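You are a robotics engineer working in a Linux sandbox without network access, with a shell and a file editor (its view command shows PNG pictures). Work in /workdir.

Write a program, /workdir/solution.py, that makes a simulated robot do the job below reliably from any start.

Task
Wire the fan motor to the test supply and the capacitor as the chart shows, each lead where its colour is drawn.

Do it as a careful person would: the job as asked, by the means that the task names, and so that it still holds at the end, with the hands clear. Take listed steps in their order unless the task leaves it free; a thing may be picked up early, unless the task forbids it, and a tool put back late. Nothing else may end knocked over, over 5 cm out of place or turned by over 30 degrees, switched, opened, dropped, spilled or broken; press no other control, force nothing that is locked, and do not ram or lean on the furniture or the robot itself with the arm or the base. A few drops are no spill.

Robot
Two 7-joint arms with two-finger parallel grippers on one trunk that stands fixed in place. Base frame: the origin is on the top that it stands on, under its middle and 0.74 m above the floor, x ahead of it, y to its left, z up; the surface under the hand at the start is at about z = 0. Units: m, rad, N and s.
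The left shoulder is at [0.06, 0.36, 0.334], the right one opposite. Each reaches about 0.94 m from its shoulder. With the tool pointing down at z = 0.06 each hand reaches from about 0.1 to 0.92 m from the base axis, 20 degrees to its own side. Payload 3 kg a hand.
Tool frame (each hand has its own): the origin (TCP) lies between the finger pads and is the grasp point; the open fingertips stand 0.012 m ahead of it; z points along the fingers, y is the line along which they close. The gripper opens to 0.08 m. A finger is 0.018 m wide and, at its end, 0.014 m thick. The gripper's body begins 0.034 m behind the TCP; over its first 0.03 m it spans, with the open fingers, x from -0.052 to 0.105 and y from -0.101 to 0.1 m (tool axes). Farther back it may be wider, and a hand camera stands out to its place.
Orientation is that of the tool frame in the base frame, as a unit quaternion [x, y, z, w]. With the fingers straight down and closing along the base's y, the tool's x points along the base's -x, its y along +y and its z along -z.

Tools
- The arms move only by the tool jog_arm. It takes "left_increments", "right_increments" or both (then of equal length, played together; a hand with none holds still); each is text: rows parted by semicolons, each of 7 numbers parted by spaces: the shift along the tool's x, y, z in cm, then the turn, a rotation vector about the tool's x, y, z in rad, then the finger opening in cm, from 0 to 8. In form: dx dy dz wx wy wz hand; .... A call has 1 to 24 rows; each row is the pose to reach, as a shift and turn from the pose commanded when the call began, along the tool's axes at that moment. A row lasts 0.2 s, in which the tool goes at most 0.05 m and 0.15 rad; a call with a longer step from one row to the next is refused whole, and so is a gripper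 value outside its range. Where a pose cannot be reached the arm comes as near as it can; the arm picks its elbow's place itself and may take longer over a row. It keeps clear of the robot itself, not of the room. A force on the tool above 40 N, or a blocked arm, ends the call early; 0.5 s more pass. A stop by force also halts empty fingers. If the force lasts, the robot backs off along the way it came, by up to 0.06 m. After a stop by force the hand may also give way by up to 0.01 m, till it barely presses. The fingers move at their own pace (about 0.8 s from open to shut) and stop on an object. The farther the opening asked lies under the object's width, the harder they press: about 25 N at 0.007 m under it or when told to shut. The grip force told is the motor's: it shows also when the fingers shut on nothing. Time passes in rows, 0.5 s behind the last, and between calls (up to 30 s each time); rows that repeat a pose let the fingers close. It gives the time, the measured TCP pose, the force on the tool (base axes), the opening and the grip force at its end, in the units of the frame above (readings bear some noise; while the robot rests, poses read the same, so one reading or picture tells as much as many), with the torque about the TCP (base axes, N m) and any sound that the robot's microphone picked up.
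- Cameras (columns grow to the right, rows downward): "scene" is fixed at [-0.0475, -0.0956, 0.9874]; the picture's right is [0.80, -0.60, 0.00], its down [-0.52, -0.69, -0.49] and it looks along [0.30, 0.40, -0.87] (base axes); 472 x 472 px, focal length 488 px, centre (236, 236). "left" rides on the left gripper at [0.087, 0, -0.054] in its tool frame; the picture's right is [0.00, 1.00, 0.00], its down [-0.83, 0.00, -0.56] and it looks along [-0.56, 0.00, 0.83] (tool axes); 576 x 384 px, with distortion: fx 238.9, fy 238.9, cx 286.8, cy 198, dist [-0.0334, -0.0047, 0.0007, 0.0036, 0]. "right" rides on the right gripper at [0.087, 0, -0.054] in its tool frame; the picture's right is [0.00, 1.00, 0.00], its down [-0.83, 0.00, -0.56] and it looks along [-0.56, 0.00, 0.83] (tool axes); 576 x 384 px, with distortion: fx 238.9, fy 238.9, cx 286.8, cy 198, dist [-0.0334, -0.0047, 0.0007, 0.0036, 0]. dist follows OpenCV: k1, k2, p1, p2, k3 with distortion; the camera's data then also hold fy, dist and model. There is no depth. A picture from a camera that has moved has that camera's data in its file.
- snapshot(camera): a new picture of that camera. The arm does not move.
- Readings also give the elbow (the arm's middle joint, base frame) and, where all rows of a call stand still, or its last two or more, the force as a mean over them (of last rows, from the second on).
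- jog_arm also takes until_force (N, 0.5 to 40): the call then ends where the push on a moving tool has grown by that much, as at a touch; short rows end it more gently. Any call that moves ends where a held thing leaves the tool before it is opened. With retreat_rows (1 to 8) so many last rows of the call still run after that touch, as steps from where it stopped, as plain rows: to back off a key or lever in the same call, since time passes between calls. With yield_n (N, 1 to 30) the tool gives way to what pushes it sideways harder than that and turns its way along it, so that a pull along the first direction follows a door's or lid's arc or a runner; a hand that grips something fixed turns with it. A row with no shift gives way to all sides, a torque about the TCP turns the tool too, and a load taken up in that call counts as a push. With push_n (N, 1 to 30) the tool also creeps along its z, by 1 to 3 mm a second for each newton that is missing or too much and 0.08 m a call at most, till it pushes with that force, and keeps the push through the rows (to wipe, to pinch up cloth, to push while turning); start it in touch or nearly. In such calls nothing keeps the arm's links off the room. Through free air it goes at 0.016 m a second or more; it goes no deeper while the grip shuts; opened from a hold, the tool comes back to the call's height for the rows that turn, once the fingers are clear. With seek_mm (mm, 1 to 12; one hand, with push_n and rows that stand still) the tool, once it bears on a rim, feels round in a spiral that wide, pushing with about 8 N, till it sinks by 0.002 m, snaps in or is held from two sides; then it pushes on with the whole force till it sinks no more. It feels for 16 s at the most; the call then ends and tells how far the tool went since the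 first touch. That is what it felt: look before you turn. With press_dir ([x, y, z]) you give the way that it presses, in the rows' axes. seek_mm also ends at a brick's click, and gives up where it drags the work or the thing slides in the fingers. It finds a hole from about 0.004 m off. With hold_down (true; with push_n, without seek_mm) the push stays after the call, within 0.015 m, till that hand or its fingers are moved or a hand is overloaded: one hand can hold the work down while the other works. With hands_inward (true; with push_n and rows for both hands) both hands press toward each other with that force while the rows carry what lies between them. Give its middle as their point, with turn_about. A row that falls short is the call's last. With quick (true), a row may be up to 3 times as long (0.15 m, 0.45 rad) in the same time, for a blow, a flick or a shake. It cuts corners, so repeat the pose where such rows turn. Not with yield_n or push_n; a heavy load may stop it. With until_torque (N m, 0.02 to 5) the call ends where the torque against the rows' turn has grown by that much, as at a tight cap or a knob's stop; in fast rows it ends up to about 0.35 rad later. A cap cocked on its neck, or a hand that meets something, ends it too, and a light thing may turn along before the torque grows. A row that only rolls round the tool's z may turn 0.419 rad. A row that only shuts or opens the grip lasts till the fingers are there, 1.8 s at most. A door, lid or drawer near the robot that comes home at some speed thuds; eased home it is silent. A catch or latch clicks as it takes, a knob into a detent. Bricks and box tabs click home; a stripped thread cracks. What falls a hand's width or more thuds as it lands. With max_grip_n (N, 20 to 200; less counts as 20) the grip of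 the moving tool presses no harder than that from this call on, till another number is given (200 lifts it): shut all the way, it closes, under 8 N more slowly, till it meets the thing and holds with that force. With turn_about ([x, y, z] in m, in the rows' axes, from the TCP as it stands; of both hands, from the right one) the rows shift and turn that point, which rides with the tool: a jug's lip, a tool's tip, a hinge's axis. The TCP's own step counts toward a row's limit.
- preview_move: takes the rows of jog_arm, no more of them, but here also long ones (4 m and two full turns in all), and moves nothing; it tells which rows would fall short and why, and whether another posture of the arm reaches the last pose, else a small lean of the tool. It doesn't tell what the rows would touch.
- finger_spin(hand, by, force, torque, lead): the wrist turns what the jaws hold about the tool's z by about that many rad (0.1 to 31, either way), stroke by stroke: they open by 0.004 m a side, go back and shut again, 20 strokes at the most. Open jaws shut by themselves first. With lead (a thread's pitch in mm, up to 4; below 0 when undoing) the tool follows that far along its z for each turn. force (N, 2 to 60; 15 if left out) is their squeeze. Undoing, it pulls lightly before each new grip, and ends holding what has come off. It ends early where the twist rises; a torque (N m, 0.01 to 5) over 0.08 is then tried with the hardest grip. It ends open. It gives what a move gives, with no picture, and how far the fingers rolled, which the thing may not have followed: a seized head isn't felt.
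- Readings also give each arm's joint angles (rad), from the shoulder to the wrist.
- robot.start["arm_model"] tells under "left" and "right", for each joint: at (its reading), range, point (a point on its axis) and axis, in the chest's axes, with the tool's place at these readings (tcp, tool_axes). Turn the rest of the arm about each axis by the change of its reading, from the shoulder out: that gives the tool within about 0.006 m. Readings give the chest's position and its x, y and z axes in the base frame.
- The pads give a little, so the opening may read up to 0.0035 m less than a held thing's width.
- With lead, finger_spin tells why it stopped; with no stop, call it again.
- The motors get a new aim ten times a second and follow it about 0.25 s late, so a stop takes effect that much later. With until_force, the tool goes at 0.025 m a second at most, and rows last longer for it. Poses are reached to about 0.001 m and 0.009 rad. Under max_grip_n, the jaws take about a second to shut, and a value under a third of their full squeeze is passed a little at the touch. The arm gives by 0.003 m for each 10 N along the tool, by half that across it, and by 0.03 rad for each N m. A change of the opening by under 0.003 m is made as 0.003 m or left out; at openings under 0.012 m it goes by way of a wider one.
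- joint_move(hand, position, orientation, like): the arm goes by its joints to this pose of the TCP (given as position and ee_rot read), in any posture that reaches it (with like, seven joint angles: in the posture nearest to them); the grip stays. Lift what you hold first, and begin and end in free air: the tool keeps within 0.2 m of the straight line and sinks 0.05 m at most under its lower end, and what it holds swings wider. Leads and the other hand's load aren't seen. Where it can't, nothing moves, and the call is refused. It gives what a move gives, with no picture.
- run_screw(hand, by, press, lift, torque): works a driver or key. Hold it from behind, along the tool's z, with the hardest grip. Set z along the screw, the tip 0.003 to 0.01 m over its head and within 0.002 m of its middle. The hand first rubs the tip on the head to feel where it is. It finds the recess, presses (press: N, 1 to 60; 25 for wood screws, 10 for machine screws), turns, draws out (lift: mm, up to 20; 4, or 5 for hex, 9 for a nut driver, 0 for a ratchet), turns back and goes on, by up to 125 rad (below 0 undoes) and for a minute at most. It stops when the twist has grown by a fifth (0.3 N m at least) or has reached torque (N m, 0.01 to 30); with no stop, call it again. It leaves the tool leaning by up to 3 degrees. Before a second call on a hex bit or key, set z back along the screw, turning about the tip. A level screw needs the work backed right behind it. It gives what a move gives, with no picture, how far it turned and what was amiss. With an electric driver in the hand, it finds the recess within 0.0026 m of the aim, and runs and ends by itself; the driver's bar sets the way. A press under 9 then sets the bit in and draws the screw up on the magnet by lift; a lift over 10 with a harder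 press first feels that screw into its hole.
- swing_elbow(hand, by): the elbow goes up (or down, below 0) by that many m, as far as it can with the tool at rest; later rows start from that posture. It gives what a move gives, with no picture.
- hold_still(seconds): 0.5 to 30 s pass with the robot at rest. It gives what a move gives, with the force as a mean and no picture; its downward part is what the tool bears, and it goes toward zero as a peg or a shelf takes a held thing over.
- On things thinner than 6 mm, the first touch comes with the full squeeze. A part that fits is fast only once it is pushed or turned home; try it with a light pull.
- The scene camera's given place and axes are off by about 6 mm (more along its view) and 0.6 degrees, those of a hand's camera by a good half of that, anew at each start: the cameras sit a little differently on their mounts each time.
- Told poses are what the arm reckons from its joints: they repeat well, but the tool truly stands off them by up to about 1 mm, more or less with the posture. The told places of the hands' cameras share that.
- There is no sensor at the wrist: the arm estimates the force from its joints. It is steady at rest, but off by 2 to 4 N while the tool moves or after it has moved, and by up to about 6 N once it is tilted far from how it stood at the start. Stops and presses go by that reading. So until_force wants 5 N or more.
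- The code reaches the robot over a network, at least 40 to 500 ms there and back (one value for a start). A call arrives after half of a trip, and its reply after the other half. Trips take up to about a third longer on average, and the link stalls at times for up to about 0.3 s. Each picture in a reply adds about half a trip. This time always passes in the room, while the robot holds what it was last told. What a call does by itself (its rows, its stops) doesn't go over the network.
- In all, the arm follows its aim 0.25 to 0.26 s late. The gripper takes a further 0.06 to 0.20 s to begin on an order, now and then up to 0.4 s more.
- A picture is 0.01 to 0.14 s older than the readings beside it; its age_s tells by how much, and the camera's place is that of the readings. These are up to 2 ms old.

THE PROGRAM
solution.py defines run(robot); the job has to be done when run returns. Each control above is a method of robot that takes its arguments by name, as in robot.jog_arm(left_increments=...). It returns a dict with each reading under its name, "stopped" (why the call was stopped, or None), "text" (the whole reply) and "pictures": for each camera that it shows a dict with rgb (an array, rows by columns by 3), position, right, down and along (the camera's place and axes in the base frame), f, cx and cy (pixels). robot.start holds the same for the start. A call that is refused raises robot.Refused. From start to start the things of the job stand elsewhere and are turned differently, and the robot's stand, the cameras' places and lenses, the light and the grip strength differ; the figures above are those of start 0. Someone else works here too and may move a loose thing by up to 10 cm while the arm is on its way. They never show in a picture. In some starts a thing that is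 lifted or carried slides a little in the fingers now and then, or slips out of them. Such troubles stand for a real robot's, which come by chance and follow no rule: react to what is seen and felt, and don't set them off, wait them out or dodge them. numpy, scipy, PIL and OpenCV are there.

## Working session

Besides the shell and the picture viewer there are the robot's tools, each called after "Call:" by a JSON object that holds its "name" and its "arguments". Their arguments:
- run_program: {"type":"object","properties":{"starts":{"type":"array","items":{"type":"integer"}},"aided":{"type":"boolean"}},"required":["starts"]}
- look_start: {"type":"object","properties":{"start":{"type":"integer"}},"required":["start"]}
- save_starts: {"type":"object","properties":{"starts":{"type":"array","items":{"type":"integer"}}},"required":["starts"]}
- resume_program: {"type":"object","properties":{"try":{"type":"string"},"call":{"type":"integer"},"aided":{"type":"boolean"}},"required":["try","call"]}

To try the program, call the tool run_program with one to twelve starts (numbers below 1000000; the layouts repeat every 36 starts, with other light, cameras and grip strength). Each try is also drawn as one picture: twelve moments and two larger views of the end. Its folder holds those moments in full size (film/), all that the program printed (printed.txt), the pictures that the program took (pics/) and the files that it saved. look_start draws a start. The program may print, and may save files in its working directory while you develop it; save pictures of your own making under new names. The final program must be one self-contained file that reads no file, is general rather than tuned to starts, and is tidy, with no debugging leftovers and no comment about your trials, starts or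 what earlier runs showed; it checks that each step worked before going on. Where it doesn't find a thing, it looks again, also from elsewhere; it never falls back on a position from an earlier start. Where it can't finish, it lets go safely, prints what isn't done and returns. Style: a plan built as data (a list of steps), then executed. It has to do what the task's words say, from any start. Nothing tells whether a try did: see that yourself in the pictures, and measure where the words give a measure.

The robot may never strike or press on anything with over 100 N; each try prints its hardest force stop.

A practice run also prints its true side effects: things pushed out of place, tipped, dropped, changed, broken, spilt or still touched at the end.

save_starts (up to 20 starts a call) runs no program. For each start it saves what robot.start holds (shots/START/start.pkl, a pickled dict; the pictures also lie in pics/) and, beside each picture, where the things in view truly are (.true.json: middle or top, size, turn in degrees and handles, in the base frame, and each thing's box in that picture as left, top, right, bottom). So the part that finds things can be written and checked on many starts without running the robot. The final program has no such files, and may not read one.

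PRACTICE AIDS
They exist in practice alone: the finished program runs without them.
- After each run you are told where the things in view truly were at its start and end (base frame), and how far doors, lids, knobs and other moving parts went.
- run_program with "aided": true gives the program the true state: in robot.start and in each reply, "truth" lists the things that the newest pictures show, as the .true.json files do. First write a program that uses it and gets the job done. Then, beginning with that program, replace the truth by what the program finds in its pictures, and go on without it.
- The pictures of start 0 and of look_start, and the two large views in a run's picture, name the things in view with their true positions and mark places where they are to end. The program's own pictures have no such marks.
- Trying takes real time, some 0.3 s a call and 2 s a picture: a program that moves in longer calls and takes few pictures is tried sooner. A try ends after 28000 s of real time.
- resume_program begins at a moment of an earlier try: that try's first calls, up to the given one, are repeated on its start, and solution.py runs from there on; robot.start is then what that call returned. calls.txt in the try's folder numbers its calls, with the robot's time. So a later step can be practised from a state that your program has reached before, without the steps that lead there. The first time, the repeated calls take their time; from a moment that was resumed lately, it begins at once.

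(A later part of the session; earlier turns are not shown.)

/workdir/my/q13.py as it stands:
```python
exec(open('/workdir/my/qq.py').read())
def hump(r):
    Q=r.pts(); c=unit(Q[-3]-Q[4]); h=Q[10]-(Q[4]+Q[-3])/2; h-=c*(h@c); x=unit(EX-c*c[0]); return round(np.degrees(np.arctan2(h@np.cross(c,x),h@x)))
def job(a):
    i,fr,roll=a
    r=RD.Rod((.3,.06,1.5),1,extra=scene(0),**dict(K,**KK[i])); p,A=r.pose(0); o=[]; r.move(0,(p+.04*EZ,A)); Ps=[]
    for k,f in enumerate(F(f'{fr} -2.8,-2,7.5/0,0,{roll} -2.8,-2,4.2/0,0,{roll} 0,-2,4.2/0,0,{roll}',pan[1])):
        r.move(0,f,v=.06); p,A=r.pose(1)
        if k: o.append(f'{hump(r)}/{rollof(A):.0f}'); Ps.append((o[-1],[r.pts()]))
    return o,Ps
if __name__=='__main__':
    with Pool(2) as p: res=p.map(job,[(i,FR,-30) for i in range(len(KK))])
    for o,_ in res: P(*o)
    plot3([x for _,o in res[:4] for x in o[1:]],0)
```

```bash
cd /workdir; ls runs/073_start437/pics | grep png | tr '\n' ' '
```

```text
000_left.png 000_right.png 000_scene.png 005_right.png 007_left.png 012_left.png 026_left.png 033_left.png 039_left.png 043_left.png 047_left.png 059_right.png 076_right.png 086_left.png 094_left.png 142_left.png 148_left.png 158_left.png 168_right.png 196_left.png 203_left.png 252_left.png 261_right.png 281_left.png 283_left.png 287_left.png 321_left.png 324_left.png 327_left.png 345_left.png 349_left.png 385_left.png 392_left.png 408_left.png 421_left.png 
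```

View /workdir/runs/073_start437/film.png

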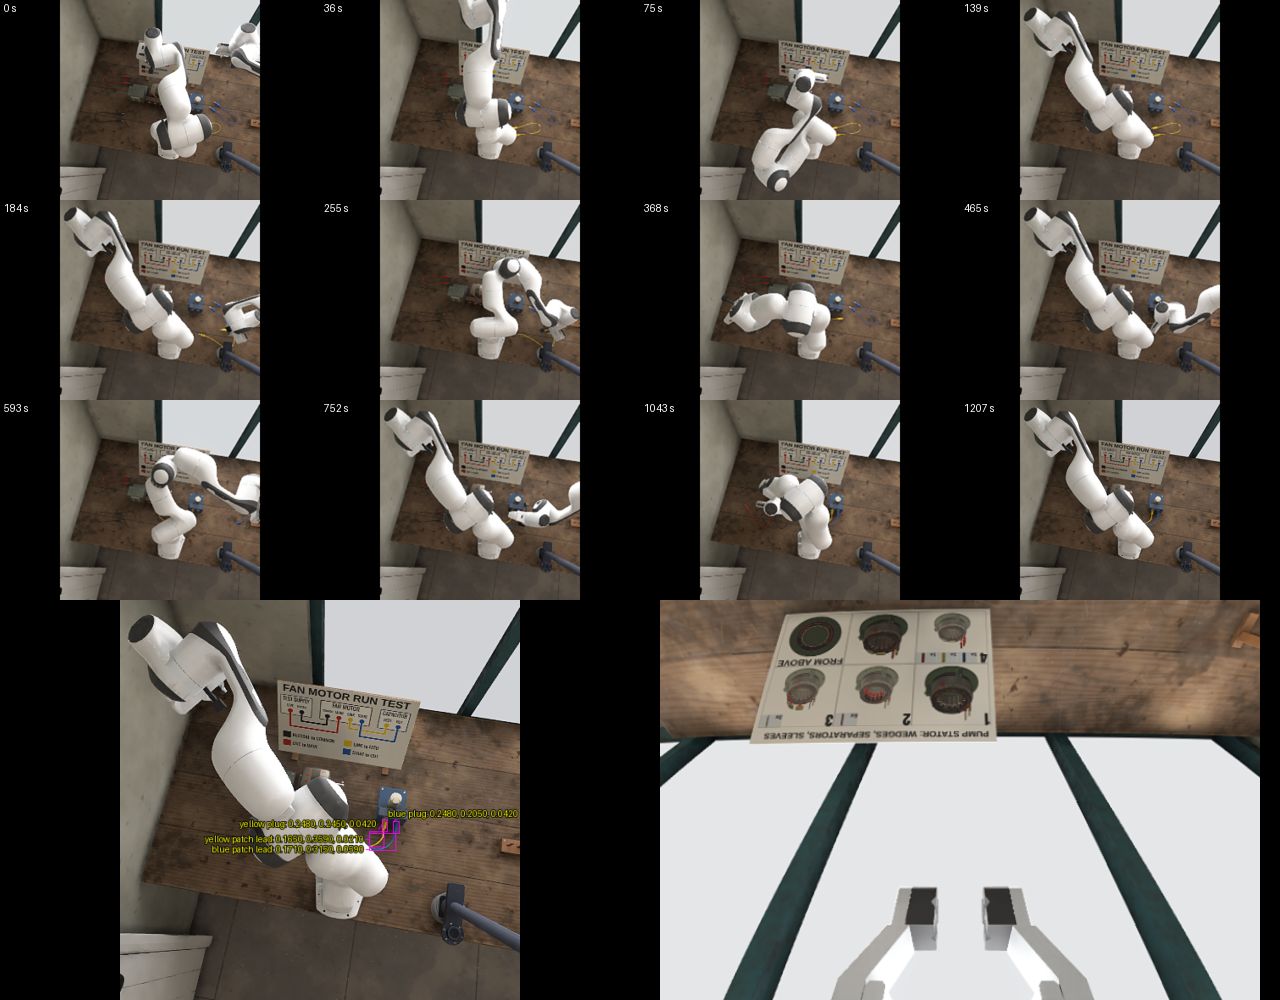

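```bash
cd /workdir; cat my/mosaic.py; python my/mosaic.py 073_start437 my/z.png 047_left 059_right 076_right 086_left 094_left 142_left 148_left 158_left 168_right 196_left 203_left 252_left 261_right 421_left; sed -n 60,260p runs/073_start437/calls.txt | tr '\n' ';' | sed 's/ s jog_arm/j/g; s/ s joint_move/M/g; s/ s snapshot/SNAP/g'
```

```text
import sys
from PIL import Image, ImageDraw
run=sys.argv[1]; names=sys.argv[3:]; out=sys.argv[2]
cols=4; w,h=432,288
W=Image.new('RGB',(cols*w,h*((len(names)+cols-1)//cols)))
for i,n in enumerate(names):
    im=Image.open(f'runs/{run}/pics/{n}.png').convert('RGB').resize((w,h),Image.LANCZOS)
    ImageDraw.Draw(im).text((4,4),n,fill=(0,255,0))
    W.paste(im,((i%cols)*w,(i//cols)*h))
W.save(out)
60 194.9M;61 197.8M;62 201.8M;63 204.6M;64 206.8M;65 209.5M;66 209.8SNAP;67 242.4M;68 244.8M;69 246.6M;70 248.2M;71 249.9M;72 251.1j;73 251.5SNAP;74 255.4j;75 257.2j;76 258.5j;77 267.1j;78 275.5j;79 276.9M;80 284.8j;81 286.1M;82 293.3j;83 294.6M;84 297.7j;85 298.9M;86 301.7j;87 302.9M;88 305.3j;89 307.2j;90 311.0j;91 319.4j;92 320.9j;93 323.3j;94 325.5j;95 327.8j;96 328.9M;97 335.0j;98 336.2j;99 338.3j;100 344.1j;101 346.6j;102 348.6j;103 349.7j;104 351.4j;105 353.8j;106 356.6j;107 368.4M;108 371.7M;109 374.8M;110 377.9M;111 381.0M;112 383.1M;113 385.1M;114 385.4SNAP;115 397.6M;116 399.9M;117 402.0M;118 403.3j;119 403.6SNAP;120 406.8j;121 408.7j;122 410.1j;123 414.6j;124 415.8j;125 417.6j;126 418.8j;127 422.1j;128 422.4SNAP;129 441.8M;130 444.0M;131 446.7M;132 449.7M;133 452.9M;134 456.5M;135 458.5M;136 459.5j;137 459.9SNAP;138 463.3j;139 465.2j;140 466.6j;141 473.2j;142 475.7j;143 477.1M;144 480.0j;145 481.4M;146 484.8j;147 486.9j;148 491.1j;149 493.5j;150 495.6j;151 496.6j;152 498.3j;153 500.8j;154 503.7j;155 508.9M;156 512.0M;157 514.5M;158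 520.3M;159 522.9M;160 524.7M;161 527.2M;162 527.5SNAP;163 561.4M;164 563.5M;165 565.2M;166 566.8M;167 568.1j;168 568.5SNAP;169 572.0j;170 573.8j;171 575.1j;172 583.9j;173 592.6j;174 600.2j;175 601.5M;176 609.5j;177 610.7M;178 613.1j;179 614.3M;180 616.2j;181 617.4M;182 619.2j;183 620.4M;184 622.4j;185 623.5M;186 626.5j;187 627.8M;188 630.2j;189 631.4M;190 638.3j;191 639.6M;192 641.5j;193 643.4j;194 645.3j;195 646.7M;196 648.9j;197 650.2M;198 652.7j;199 654.2M;200 657.9j;201 659.2M;202 661.2j;203 668.8j;204 671.2j;205 673.2j;206 674.3j;207 676.2j;208 678.5j;209 681.3j;210 689.2M;211 691.2M;212 693.4M;213 695.0M;214 695.3SNAP;215 713.1M;216 715.7M;217 717.9M;218 720.2M;219 723.8M;220 726.6M;221 728.0j;222 728.4SNAP;223 731.5j;224 733.4j;225 734.6j;226 741.8j;227 746.1j;228 749.6j;229 751.7j;230 757.2j;231 759.7j;232 761.7j;233 762.8j;234 764.4j;235 766.8j;236 769.7j;237 772.5M;238 775.0M;239 777.0M;240 780.4M;241 780.8SNAP;242 784.9M;243 785.2SNAP;244 798.9M;245 800.2j;246 800.6SNAP;247 803.6j;248 805.4j;249 806.7j;250 815.8j;251 817.2M;252 823.3j;253 824.7M;254 828.6j;255 830.0M;256 832.4j;257 833.7M;258 836.8j;259 838.1M;260 845.7j;
```

View /workdir/my/z.png

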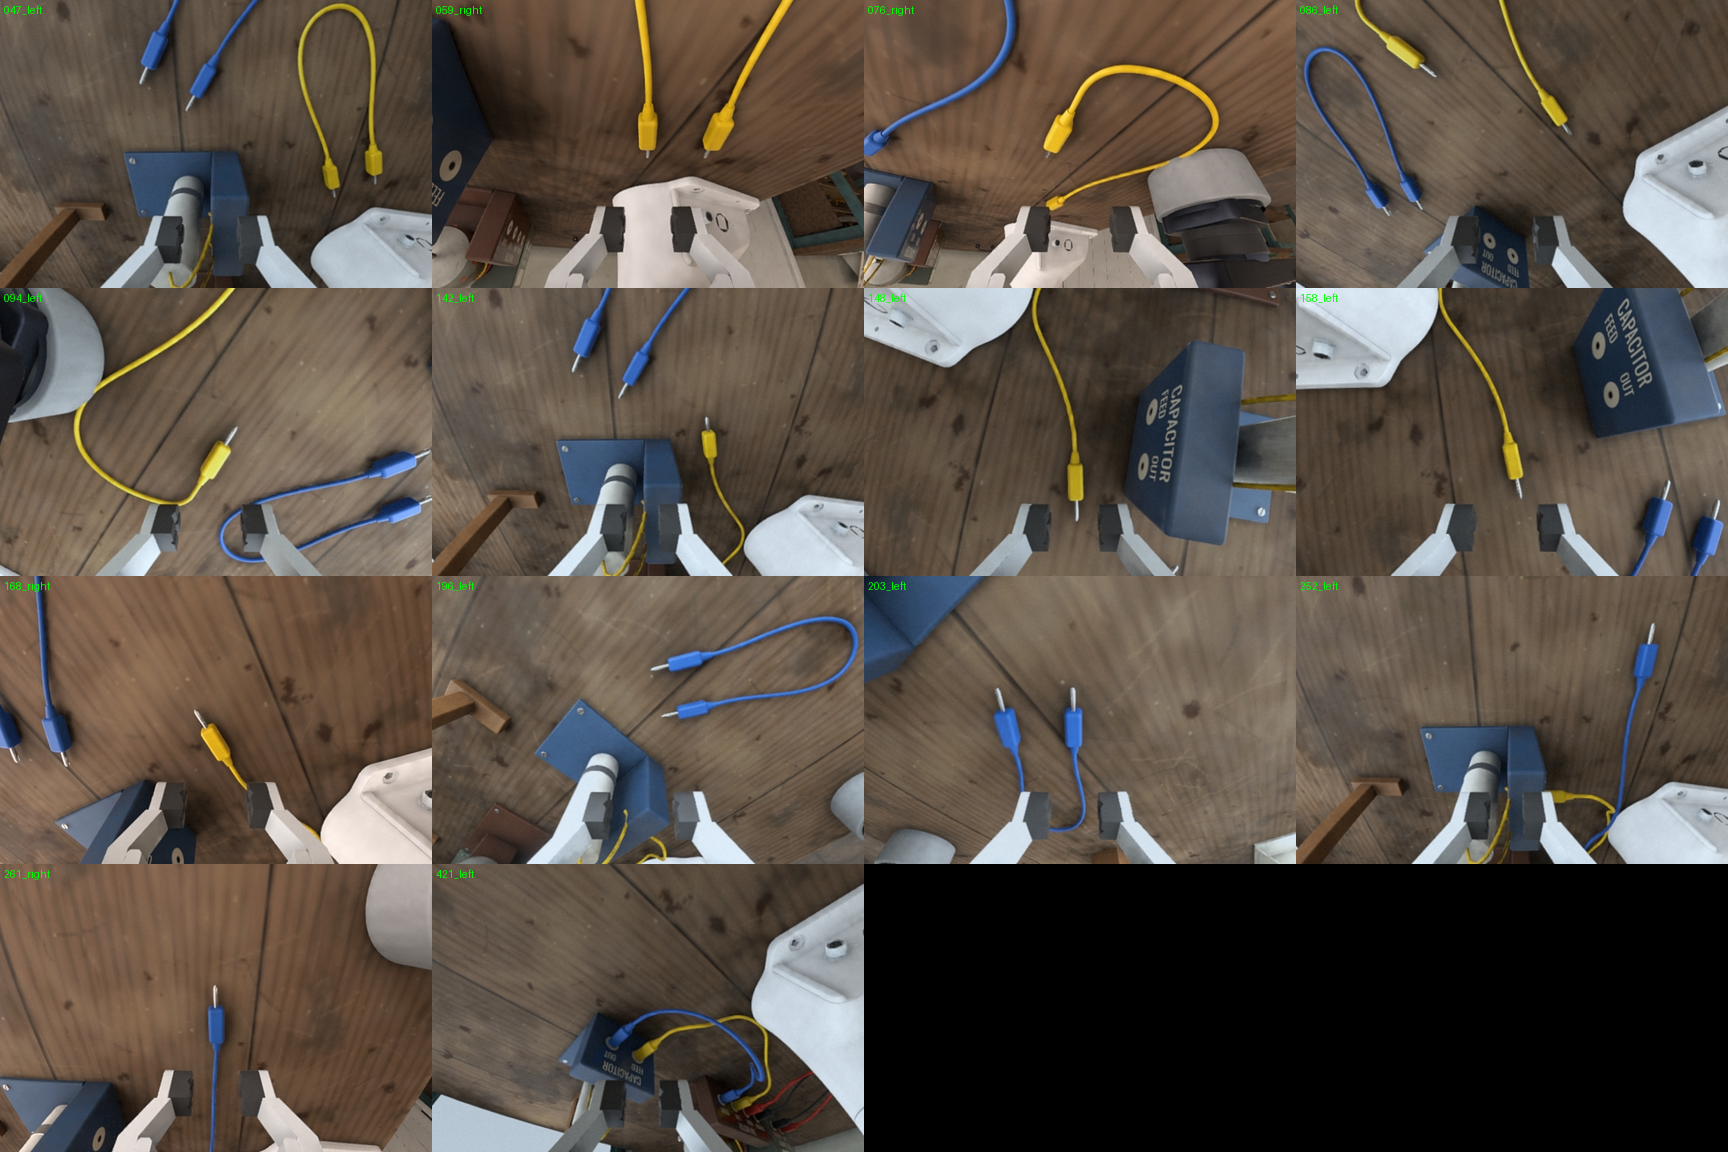

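```bash
cd /workdir && ls runs/073_start437 runs/073_start437/film; ls runs/073_start437/pics | head; cat runs/073_start437/pics/142_left.json; cat my/q14.py; cat my/ends.py
```

```text
runs/073_start437:
calls.txt
film
film.png
pics
printed.txt
solution.py

runs/073_start437/film:
00_0s.png
01_36s.png
02_75s.png
03_139s.png
04_184s.png
05_255s.png
06_368s.png
07_465s.png
08_593s.png
09_752s.png
10_1043s.png
11_1207s.png
000_left.json
000_left.png
000_right.json
000_right.png
000_scene.json
000_scene.png
005_right.json
005_right.png
007_left.json
007_left.png
{"position": [0.2893, 0.0912, 0.1983], "right": [-1.0, 0.0025, -0.0029], "down": [0.0011, 0.9109, 0.4128], "along": [0.0037, 0.4128, -0.9109], "f": 238.9, "cx": 286.8, "cy": 198.0, "fy": 238.9, "dist": [-0.0334, -0.0047, 0.0007, 0.0036, 0], "model": "radial", "age_s": 0.023}exec(open('/workdir/my/qq.py').read())
exec('def hump'+open('/workdir/my/q13.py').read().split('def hump')[1].split('def job')[0])
def job(a):
    i,fr,seed=a; g=np.random.default_rng(seed)
    r=RD.Rod((g.uniform(.15,.4),g.uniform(.05,.12),g.uniform(1,2.1)),1,extra=scene(0),**dict(K,**KK[i])); p,A=r.pose(0); r.move(0,(p+.04*EZ,A))
    r.move(0,*F(f'{fr} -2.8,-2,7.5/0,0,-20 -2.8,-2,4.2/0,0,-20 0,-2,4.2/0,0,-20',pan[1]),v=g.uniform(.04,.06)); p,A=r.pose(1)
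    return f'{hump(r)}/{round(rollof(A))}'
if __name__=='__main__':
    with Pool(2) as p:
        for a in sys.argv[1:]:
            y=a.split(); fr=a if '/' in a else f'-4.5,-52,43/{y[0]} -4.5,-45,33/{y[1]} -4,-35,19/{y[2]} -2.5,-27,10/{y[3]} -2.5,-19,8/0'
            P(a,'|',*p.map(job,[(i,fr,i) for i in range(len(KK))]),flush=True)
import cv2,glob,sys,numpy as np
ims=[]
for d in sum((sorted(glob.glob('/workdir/runs/'+a)) for a in sys.argv[1:]),[]):
    im=cv2.imread(d+'/film.png')[760:940,190:400]; im=cv2.resize(im,None,fx=1.9,fy=1.9,interpolation=cv2.INTER_CUBIC); cv2.putText(im,d.split('/')[-1],(4,330),0,.6,(0,255,0),2); ims.append(im)
while len(ims)%4: ims.append(0*ims[0])
cv2.imwrite('/workdir/my/z.png',np.vstack([np.hstack(ims[i:i+4]) for i in range(0,len(ims),4)]))
```

```bash
cd /workdir && cat src/leads.py; cat my/q0.py; ls my/r*.py my/q*.py my/*.c 2>/dev/null
```

```text
# ---------------------------------------------------------------- leads

COLOURS = ("red", "black", "yellow", "blue")
PIN, BODY, BOOT, HALF, CABLE = 0.018, 0.028, 0.014, 0.0065, 0.003
BENCH = np.array([[-0.1, -0.16], [0.62, 1.0]])

# The outline of a plug's body, pin along x: points (x, y), their outward normals and their weights.
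OUTLINE = np.array([(-x, s * HALF, 0, s, 1) for x in np.linspace(0.003, BODY - 0.003, 6) for s in (-1, 1)]
                   + [(0, y, 1, 0, 1.5) for y in (-0.004, 0, 0.004)]
                   + [(-BODY, y, -1, 0, 1) for y in (-0.006, 0.006)])


def ramp(value, low, high):
    return np.clip((value - low) / (high - low), 0, 1)


def on_bench(points):
    return ((points[..., :2] > BENCH[0]) & (points[..., :2] < BENCH[1])).all(-1)


def tints(view):
    """Log brightness, redness and blueness of each pixel."""
    rgb = cv2.GaussianBlur(view.rgb, (0, 0), 0.6) + 4
    return np.log(np.stack([rgb.sum(-1), rgb[..., 0] / rgb[..., 1], rgb[..., 2] / rgb[..., 1]], -1))


def colour_maps(view):
    """How much each pixel looks like each lead, judged against the bench's wood; "light" is its brightness."""
    tint = tints(view)
    pixels = np.stack(np.meshgrid(np.arange(0, tint.shape[1], 6), np.arange(0, tint.shape[0], 6)), -1)
    sparse = tint[::6, ::6]
    wood = (on_bench(view.on_plane(pixels, np.zeros(3), EZ)) & (view.rays(pixels)[..., 2] < -0.3)
            & (np.abs(sparse[..., 1] - sparse[..., 2] - 0.55) < 0.3))
    light, red, blue = np.moveaxis(tint - np.median(sparse[wood] if wood.any() else sparse[0], 0), -1, 0)
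    cold = blue - red
    coldest = np.maximum(cold, ndimage.maximum_filter(cold, 5) - 0.15)
    glare = ramp(light, 0.3, 0.7) * ramp(-blue - red, -0.05, 0.15)
    maps = {"red": ramp(red + np.minimum(blue, 0), 0.2, 0.7),
            "yellow": ramp(-blue - np.maximum(red, 0) + 0.8 * glare, 0.25, 0.9),
            "blue": ramp(cold, 0.62, 1.08),
            "black": ramp(cold, 0.08, 0.36) * ramp(coldest, 0.95, 0.7) * ramp(light, 0.6, 0.2),
            "light": light}
    return {name: image.astype(np.float32) for name, image in maps.items()}


def place(spots, points):
    """Points given in a plug's frame, for plugs that lie at spots (x, y, yaw)."""
    cos, sin = np.cos(spots[..., 2:]), np.sin(spots[..., 2:])
    x = spots[..., :1] + cos * points[:, 0] - sin * points[:, 1]
    y = spots[..., 1:2] + sin * points[:, 0] + cos * points[:, 1]
    return np.stack([x, y, np.full_like(x, HALF)], -1)


def outline_match(view, image, shapes, blur):
    """For plugs of the shapes (x, y, yaw, swelling of each side): how well a colour ends along their outlines."""
    edge = place(shapes[..., :3], OUTLINE)
    normal = place(shapes[..., :3], OUTLINE[:, :2] + OUTLINE[:, 2:4]) - edge
    edge += normal * (shapes[..., 3:] * np.abs(OUTLINE[:, 3]))[..., None]
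    facing = np.sign(np.einsum("...i,...i", normal, view.position - edge))
    edge[..., 2] -= (HALF - 0.0015 * np.abs(OUTLINE[:, 3])) * facing
    return sum(view.sample(image, edge - normal * d, 0.0) - view.sample(image, edge + normal * d, 1.0)
               for d in (blur, 2 * blur)) / 2


def pin_match(view, light, image, spots):
    """How much a bright pin, not a coloured cable, stands out before plugs at the spots."""
    points = place(spots, grid((0.006, 0.009, 0.012, 0.015), (-0.0045, -0.0012, 0, 0.0012, 0.0045)))
    bright, coloured = (view.sample(values, points, 0.0).reshape(*spots.shape[:-1], 4, 5) for values in (light, image))
    shine = np.tanh(2 * (bright[..., 1:4].mean(-1) - (bright[..., 0] + bright[..., 4]) / 2).clip(0))
    return (shine - 1.5 * ramp(coloured.mean(-1), 0.25, 0.55)).mean(-1)


def fit_plug(view, maps, colour, middle, yaws=np.arange(48) * PI / 24, reach=0.002):
    """The spot of the plug whose body lies about the middle, and how sure that is."""
    blur = max(0.001, 0.9 * norm(view.position - np.r_[middle, 0]) / view.focal[0])
    boot = np.array([(-BODY - 0.004, 0), (-BODY - 0.008, 0), (-BODY - 0.012, 0)])

    def matches(shapes, blur):
        return (outline_match(view, maps[colour], shapes, blur),
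                pin_match(view, maps["light"], maps[colour], shapes[..., :3]),
                view.sample(maps[colour], place(shapes[..., :3], boot), 0.0).mean(-1))

    def best(shapes, blur):
        shapes[:, 3] = shapes[:, 3].clip(-0.001, 0.003)  # blur, or a plug that lies on its edge, makes it look wider
        outline, pin, tail = matches(shapes, blur)
        return shapes[(np.average(outline, 1, OUTLINE[:, 4]) + 0.3 * pin + 0.3 * tail).argmax()]

    x, y, yaw = grid(np.arange(-0.009, 0.01, 0.003) + BODY / 2, np.arange(-reach, reach + 0.001, 0.002), yaws).T
    fronts = middle + x[:, None] * np.c_[np.cos(yaw), np.sin(yaw)] + y[:, None] * np.c_[-np.sin(yaw), np.cos(yaw)]
    shape = best(np.c_[fronts, yaw, np.full_like(yaw, 0.0005)], max(blur, 0.0015))
    for size in (1, 0.5, 0.5, 0.25, 0.12):
        shape = best(shape + grid(*[np.arange(-2, 3)] * 3, (-1, 0, 1)) * [0.0012, 0.0012, 0.06, 0.0015] * size, blur)
    spot, (outline, pin, tail) = shape[:3], matches(shape, blur)
    sides = min(outline[OUTLINE[:, 3] == side].mean() for side in (-1, 1))
    slant = (view.position - middle_of(spot)) @ heading(spot[2]) / (view.position[2] - HALF)
    # The shaded end face shows little colour, so the body seems to end early.
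    spot = spot + heading(spot[2]) * (0.0012 + 0.003 * np.clip(slant, -1, 0.7))
    return spot, 0.5 * sides + 0.25 * (outline[OUTLINE[:, 2] == 1].mean() + pin + tail) - 0.1


def find_plugs(view, maps, colour, hidden, least=0.5):
    """The spots (x, y, yaw) of the plugs of a colour that lie on the bench, surest first."""
    x, y = np.meshgrid(np.arange(*BENCH[:, 0], 0.002), np.arange(*BENCH[:, 1], 0.002), indexing="ij")
    points = np.stack([x, y, np.full_like(x, HALF)], -1)
    image = (view.sample(maps[colour], points, 0.0) * (unit(view.position - points)[..., 2] > 0.58)).astype(np.float32)
    thick = cv2.GaussianBlur(image, (0, 0), 2) - 0.7 * cv2.GaussianBlur(image, (0, 0), 7)
    peaks = np.argwhere((thick == ndimage.maximum_filter(thick, 9)) & (thick > 0.15))
    peaks = sorted(peaks[~hidden(points[peaks[:, 0], peaks[:, 1]])], key=lambda peak: -thick[tuple(peak)])
    plugs = []
    fits = [fit_plug(view, maps, colour, points[i, j, :2]) for i, j in peaks[:12]]
    for spot, sure in sorted(fits, key=lambda fit: -fit[1]):
        if sure > least and all(norm(middle_of(spot) - middle_of(known)) > 0.012 for known, _ in plugs):
            plugs.append((spot, sure))
    return plugs


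def middle_of(spot):
    return place(spot, np.array([(-BODY / 2, 0)]))[0]


def cable_match(view, image, spots):
    """How well a cable shows at the spots (x, y, yaw), running along their yaw."""
    points = place(spots, grid((-0.004, 0, 0.004), (-0.006, 0, 0.006))) - (HALF - CABLE) * EZ
    values = view.sample(image, points, 0.0).reshape(spots.shape[:-1] + (3, 3))
    return (values[..., 1] - (values[..., 0] + values[..., 2]) / 2).mean(-1)


def trace_cable(view, image, spot):
    """Spots a centimetre apart along the cable that leaves a plug, as far as it shows; they point to the plug."""
    trails = np.r_[place(spot, np.array([(-BODY - BOOT, 0)]))[0, :2], spot[2]][None, None]
    scores, bends = np.zeros((1, 1)), np.linspace(-0.45, 0.45, 13)
    for _ in range(28):
        last = np.repeat(trails[:, -1], len(bends), 0)
        bend = np.tile(bends, len(trails))
        way = last[:, 2] + bend / 2
        steps = last + np.c_[-0.01 * np.cos(way), -0.01 * np.sin(way), bend]
        total = np.repeat(scores[:, -1], len(bends)) + cable_match(view, image, steps) - 0.09 - 0.6 * bend ** 2
        order = np.argsort(-total)
        cells = np.round(steps[order] / [0.0012, 0.0012, 0.1])
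        kept = order[np.sort(np.unique(cells, axis=0, return_index=True)[1])[:60]]
        trails = np.concatenate([trails[kept // len(bends)], steps[kept, None]], 1)
        scores = np.c_[scores[kept // len(bends)], total[kept]]
    best, end = np.unravel_index(scores.argmax(), scores.shape)
    return trails[best, 1:end + 1]


def fit_cable(view, image, spot):
    """The spot on a cable that is nearest to the given one, and how sure that is."""
    side, bend = grid(np.arange(-0.02, 0.021, 0.001), np.arange(-0.5, 0.51, 0.05)).T
    spots = spot + np.c_[-side * np.sin(spot[2]), side * np.cos(spot[2]), bend]
    along = np.c_[np.cos(spots[:, 2]), np.sin(spots[:, 2]), 0 * side]
    match = np.mean([cable_match(view, image, spots + along * step) for step in (-0.012, 0, 0.012)], 0)
    best = (match - 8 * np.abs(side) - 0.1 * np.abs(bend)).argmax()
    return spots[best], 1.5 * match[best]
# rod model for any offset, driven by planner routes or free frames
exec(open('/workdir/my/t30.py').read().split("def best")[0]); P=builtins.print
import copy,types
RD=types.ModuleType('RD'); sys.modules['RD']=RD
exec(open('/workdir/my/rod.py').read().replace('<geom type="cylinder" size=".1 .1" pos=".06 .36 .1"/>','<geom type="cylinder" size=".0935 .0775" pos=".066 .3535 .0775"/><geom type="cylinder" size=".06 .15" pos=".06 .36 .2"/>'),RD.__dict__)
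K=dict(L=.339,EI=1.45e-4,tw=1.5,end=10,yld=.5,N=20)
def scene(n,seated=(),curves=()):
    ox,oy=OFFS[n]
    b=lambda x0,x1,y0,y1,z0,z1:f'<geom type="box" pos="{(x0+x1)/2+ox} {(y0+y1)/2+oy} {(z0+z1)/2}" size="{(x1-x0)/2} {(y1-y0)/2} {(z1-z0)/2}"/>'
    s=''
    for y0,y1,x1,h in((.176,.274,.288,.086),(.405,.575,.288,.086),(.59,.7,.338,.126)):
        s+=b(.2605,x1,y0,y1,0,.036)+b(.2605,x1,y0,y1,.048,h)+b(.2605,x1,y0,y0+.012,0,h)+b(.2605,x1,y1-.012,y1,0,h)+b(.2605,.4,y0,y1,0,.004)
    s+=f'<geom type="cylinder" size=".02 .06" pos="{.312+ox} {.225+oy} .06"/><geom type="cylinder" size=".057 .04" pos="0 0 .04"/>'+b(.3,.39,.465,.555,0,.125)+b(.34,.35,.41,.47,.08,.09)
    for y in seated: s+=b(.232,.26,y-.0065,y+.0065,.0355,.0485)+f'<geom type="capsule" size=".003" fromto="{.22+ox} {y+oy} .042 {.232+ox} {y+oy} .042"/>'
    for C in curves:
        for a,c in zip(C,C[1:]): s+='<geom type="capsule" size=".002" fromto="%f %f %f %f %f %f"/>'%(*a,*c)
    return s
def yawof(A): return np.arctan2(A[1,0],A[0,0])
def foot(r):
    Q=r.pts(); Q=np.vstack([Q,(Q[1:]+Q[:-1])/2]); return (np.hypot(Q[:,0]-.066,Q[:,1]-.3535).min()-.0955)*1e3
def route_frames(j,route):
    arm=j.body.arms[route.take.hand]
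    return [held_frame(p,route.take.hold) for p in [arm.pose(q) for q in route.path[1:]]+route.put.poses[1:]]
def drive(r,i,frames,v=.06):
    r=copy.deepcopy(r); p,A=r.pose(i); R0=turn(2,yawof(A)).T@A; X=turn(0,np.round(np.arctan2(R0[2,1],R0[1,1])/(PI/2))*PI/2)
    r.move(i,*[(p,B@X) for p,B in frames],v=v); r.step(1); return r
def F(txt,origin):
    out=[]
    for w in txt.split():
        a,b=w.split('/'); a=np.array(a.split(','),float)/100; b=np.radians(np.r_[np.array(b.split(','),float),0,0])
        out.append((a+np.r_[origin,0],turn(2,b[0])@turn(1,b[1])@turn(0,b[2])))
    return out
def plot3(items,n,cols=6):
    ims=[]; k=520; ox,oy=OFFS[n]
    for name,Ps in items:
        im=np.full((240,215,3),255,np.uint8); T=lambda Q:np.c_[(.57-Q[:,1])*k,(.36-Q[:,0])*k].astype(np.int32); S=lambda Q:np.c_[(.57-Q[:,1])*k,237-Q[:,2]*k].astype(np.int32)
        for c,r_ in(((.066,.3535),.0935),((.312+ox,.225+oy),.02)): cv2.circle(im,tuple(T(np.array([c]))[0].tolist()),int(r_*k),(170,170,170),1)
        for y0,y1 in((.176,.274),(.405,.575)): cv2.rectangle(im,*[tuple(p) for p in T(np.array([(.26+ox,y0+oy),(.288+ox,y1+oy)])).tolist()],(190,190,190),-1)
        im[165:]=240
        for j,Q in enumerate(Ps):
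            for G in (T,S): cv2.polylines(im,[G(Q)],False,[(0,0,255),(160,160,160),(0,190,220),(255,120,0)][j],1,cv2.LINE_AA)
        cv2.putText(im,name,(3,10),0,.35,(0,0,0),1); im[:,-1]=im[-1]=0; ims.append(im)
    sheet(ims,cols)
KK=(dict(yld=.22),dict(yld=.26),dict(yld=.31),dict(tw=1.2,yld=.3,w=.012,mp=.005),dict(EI=2.5e-4,yld=.28),dict(EI=2.5e-4,yld=.34,tw=1.))
my/q0.py
my/q1.py
my/q10.py
my/q11.py
my/q12.py
my/q13.py
my/q14.py
my/q15.py
my/q2.py
my/q3.py
my/q4.py
my/q5.py
my/q6.py
my/q7.py
my/q8.py
my/qq.py
my/r1.py
my/r10.py
my/r11.py
my/r12.py
my/r13.py
my/r14.py
my/r15.py
my/r16.py
my/r17.py
my/r18.py
my/r19.py
my/r2.py
my/r20.py
my/r21.py
my/r3.py
my/r4.py
my/r5.py
my/r6.py
my/r7.py
my/r8.py
my/r9.py
my/resume_hack.py
my/rod.py
```

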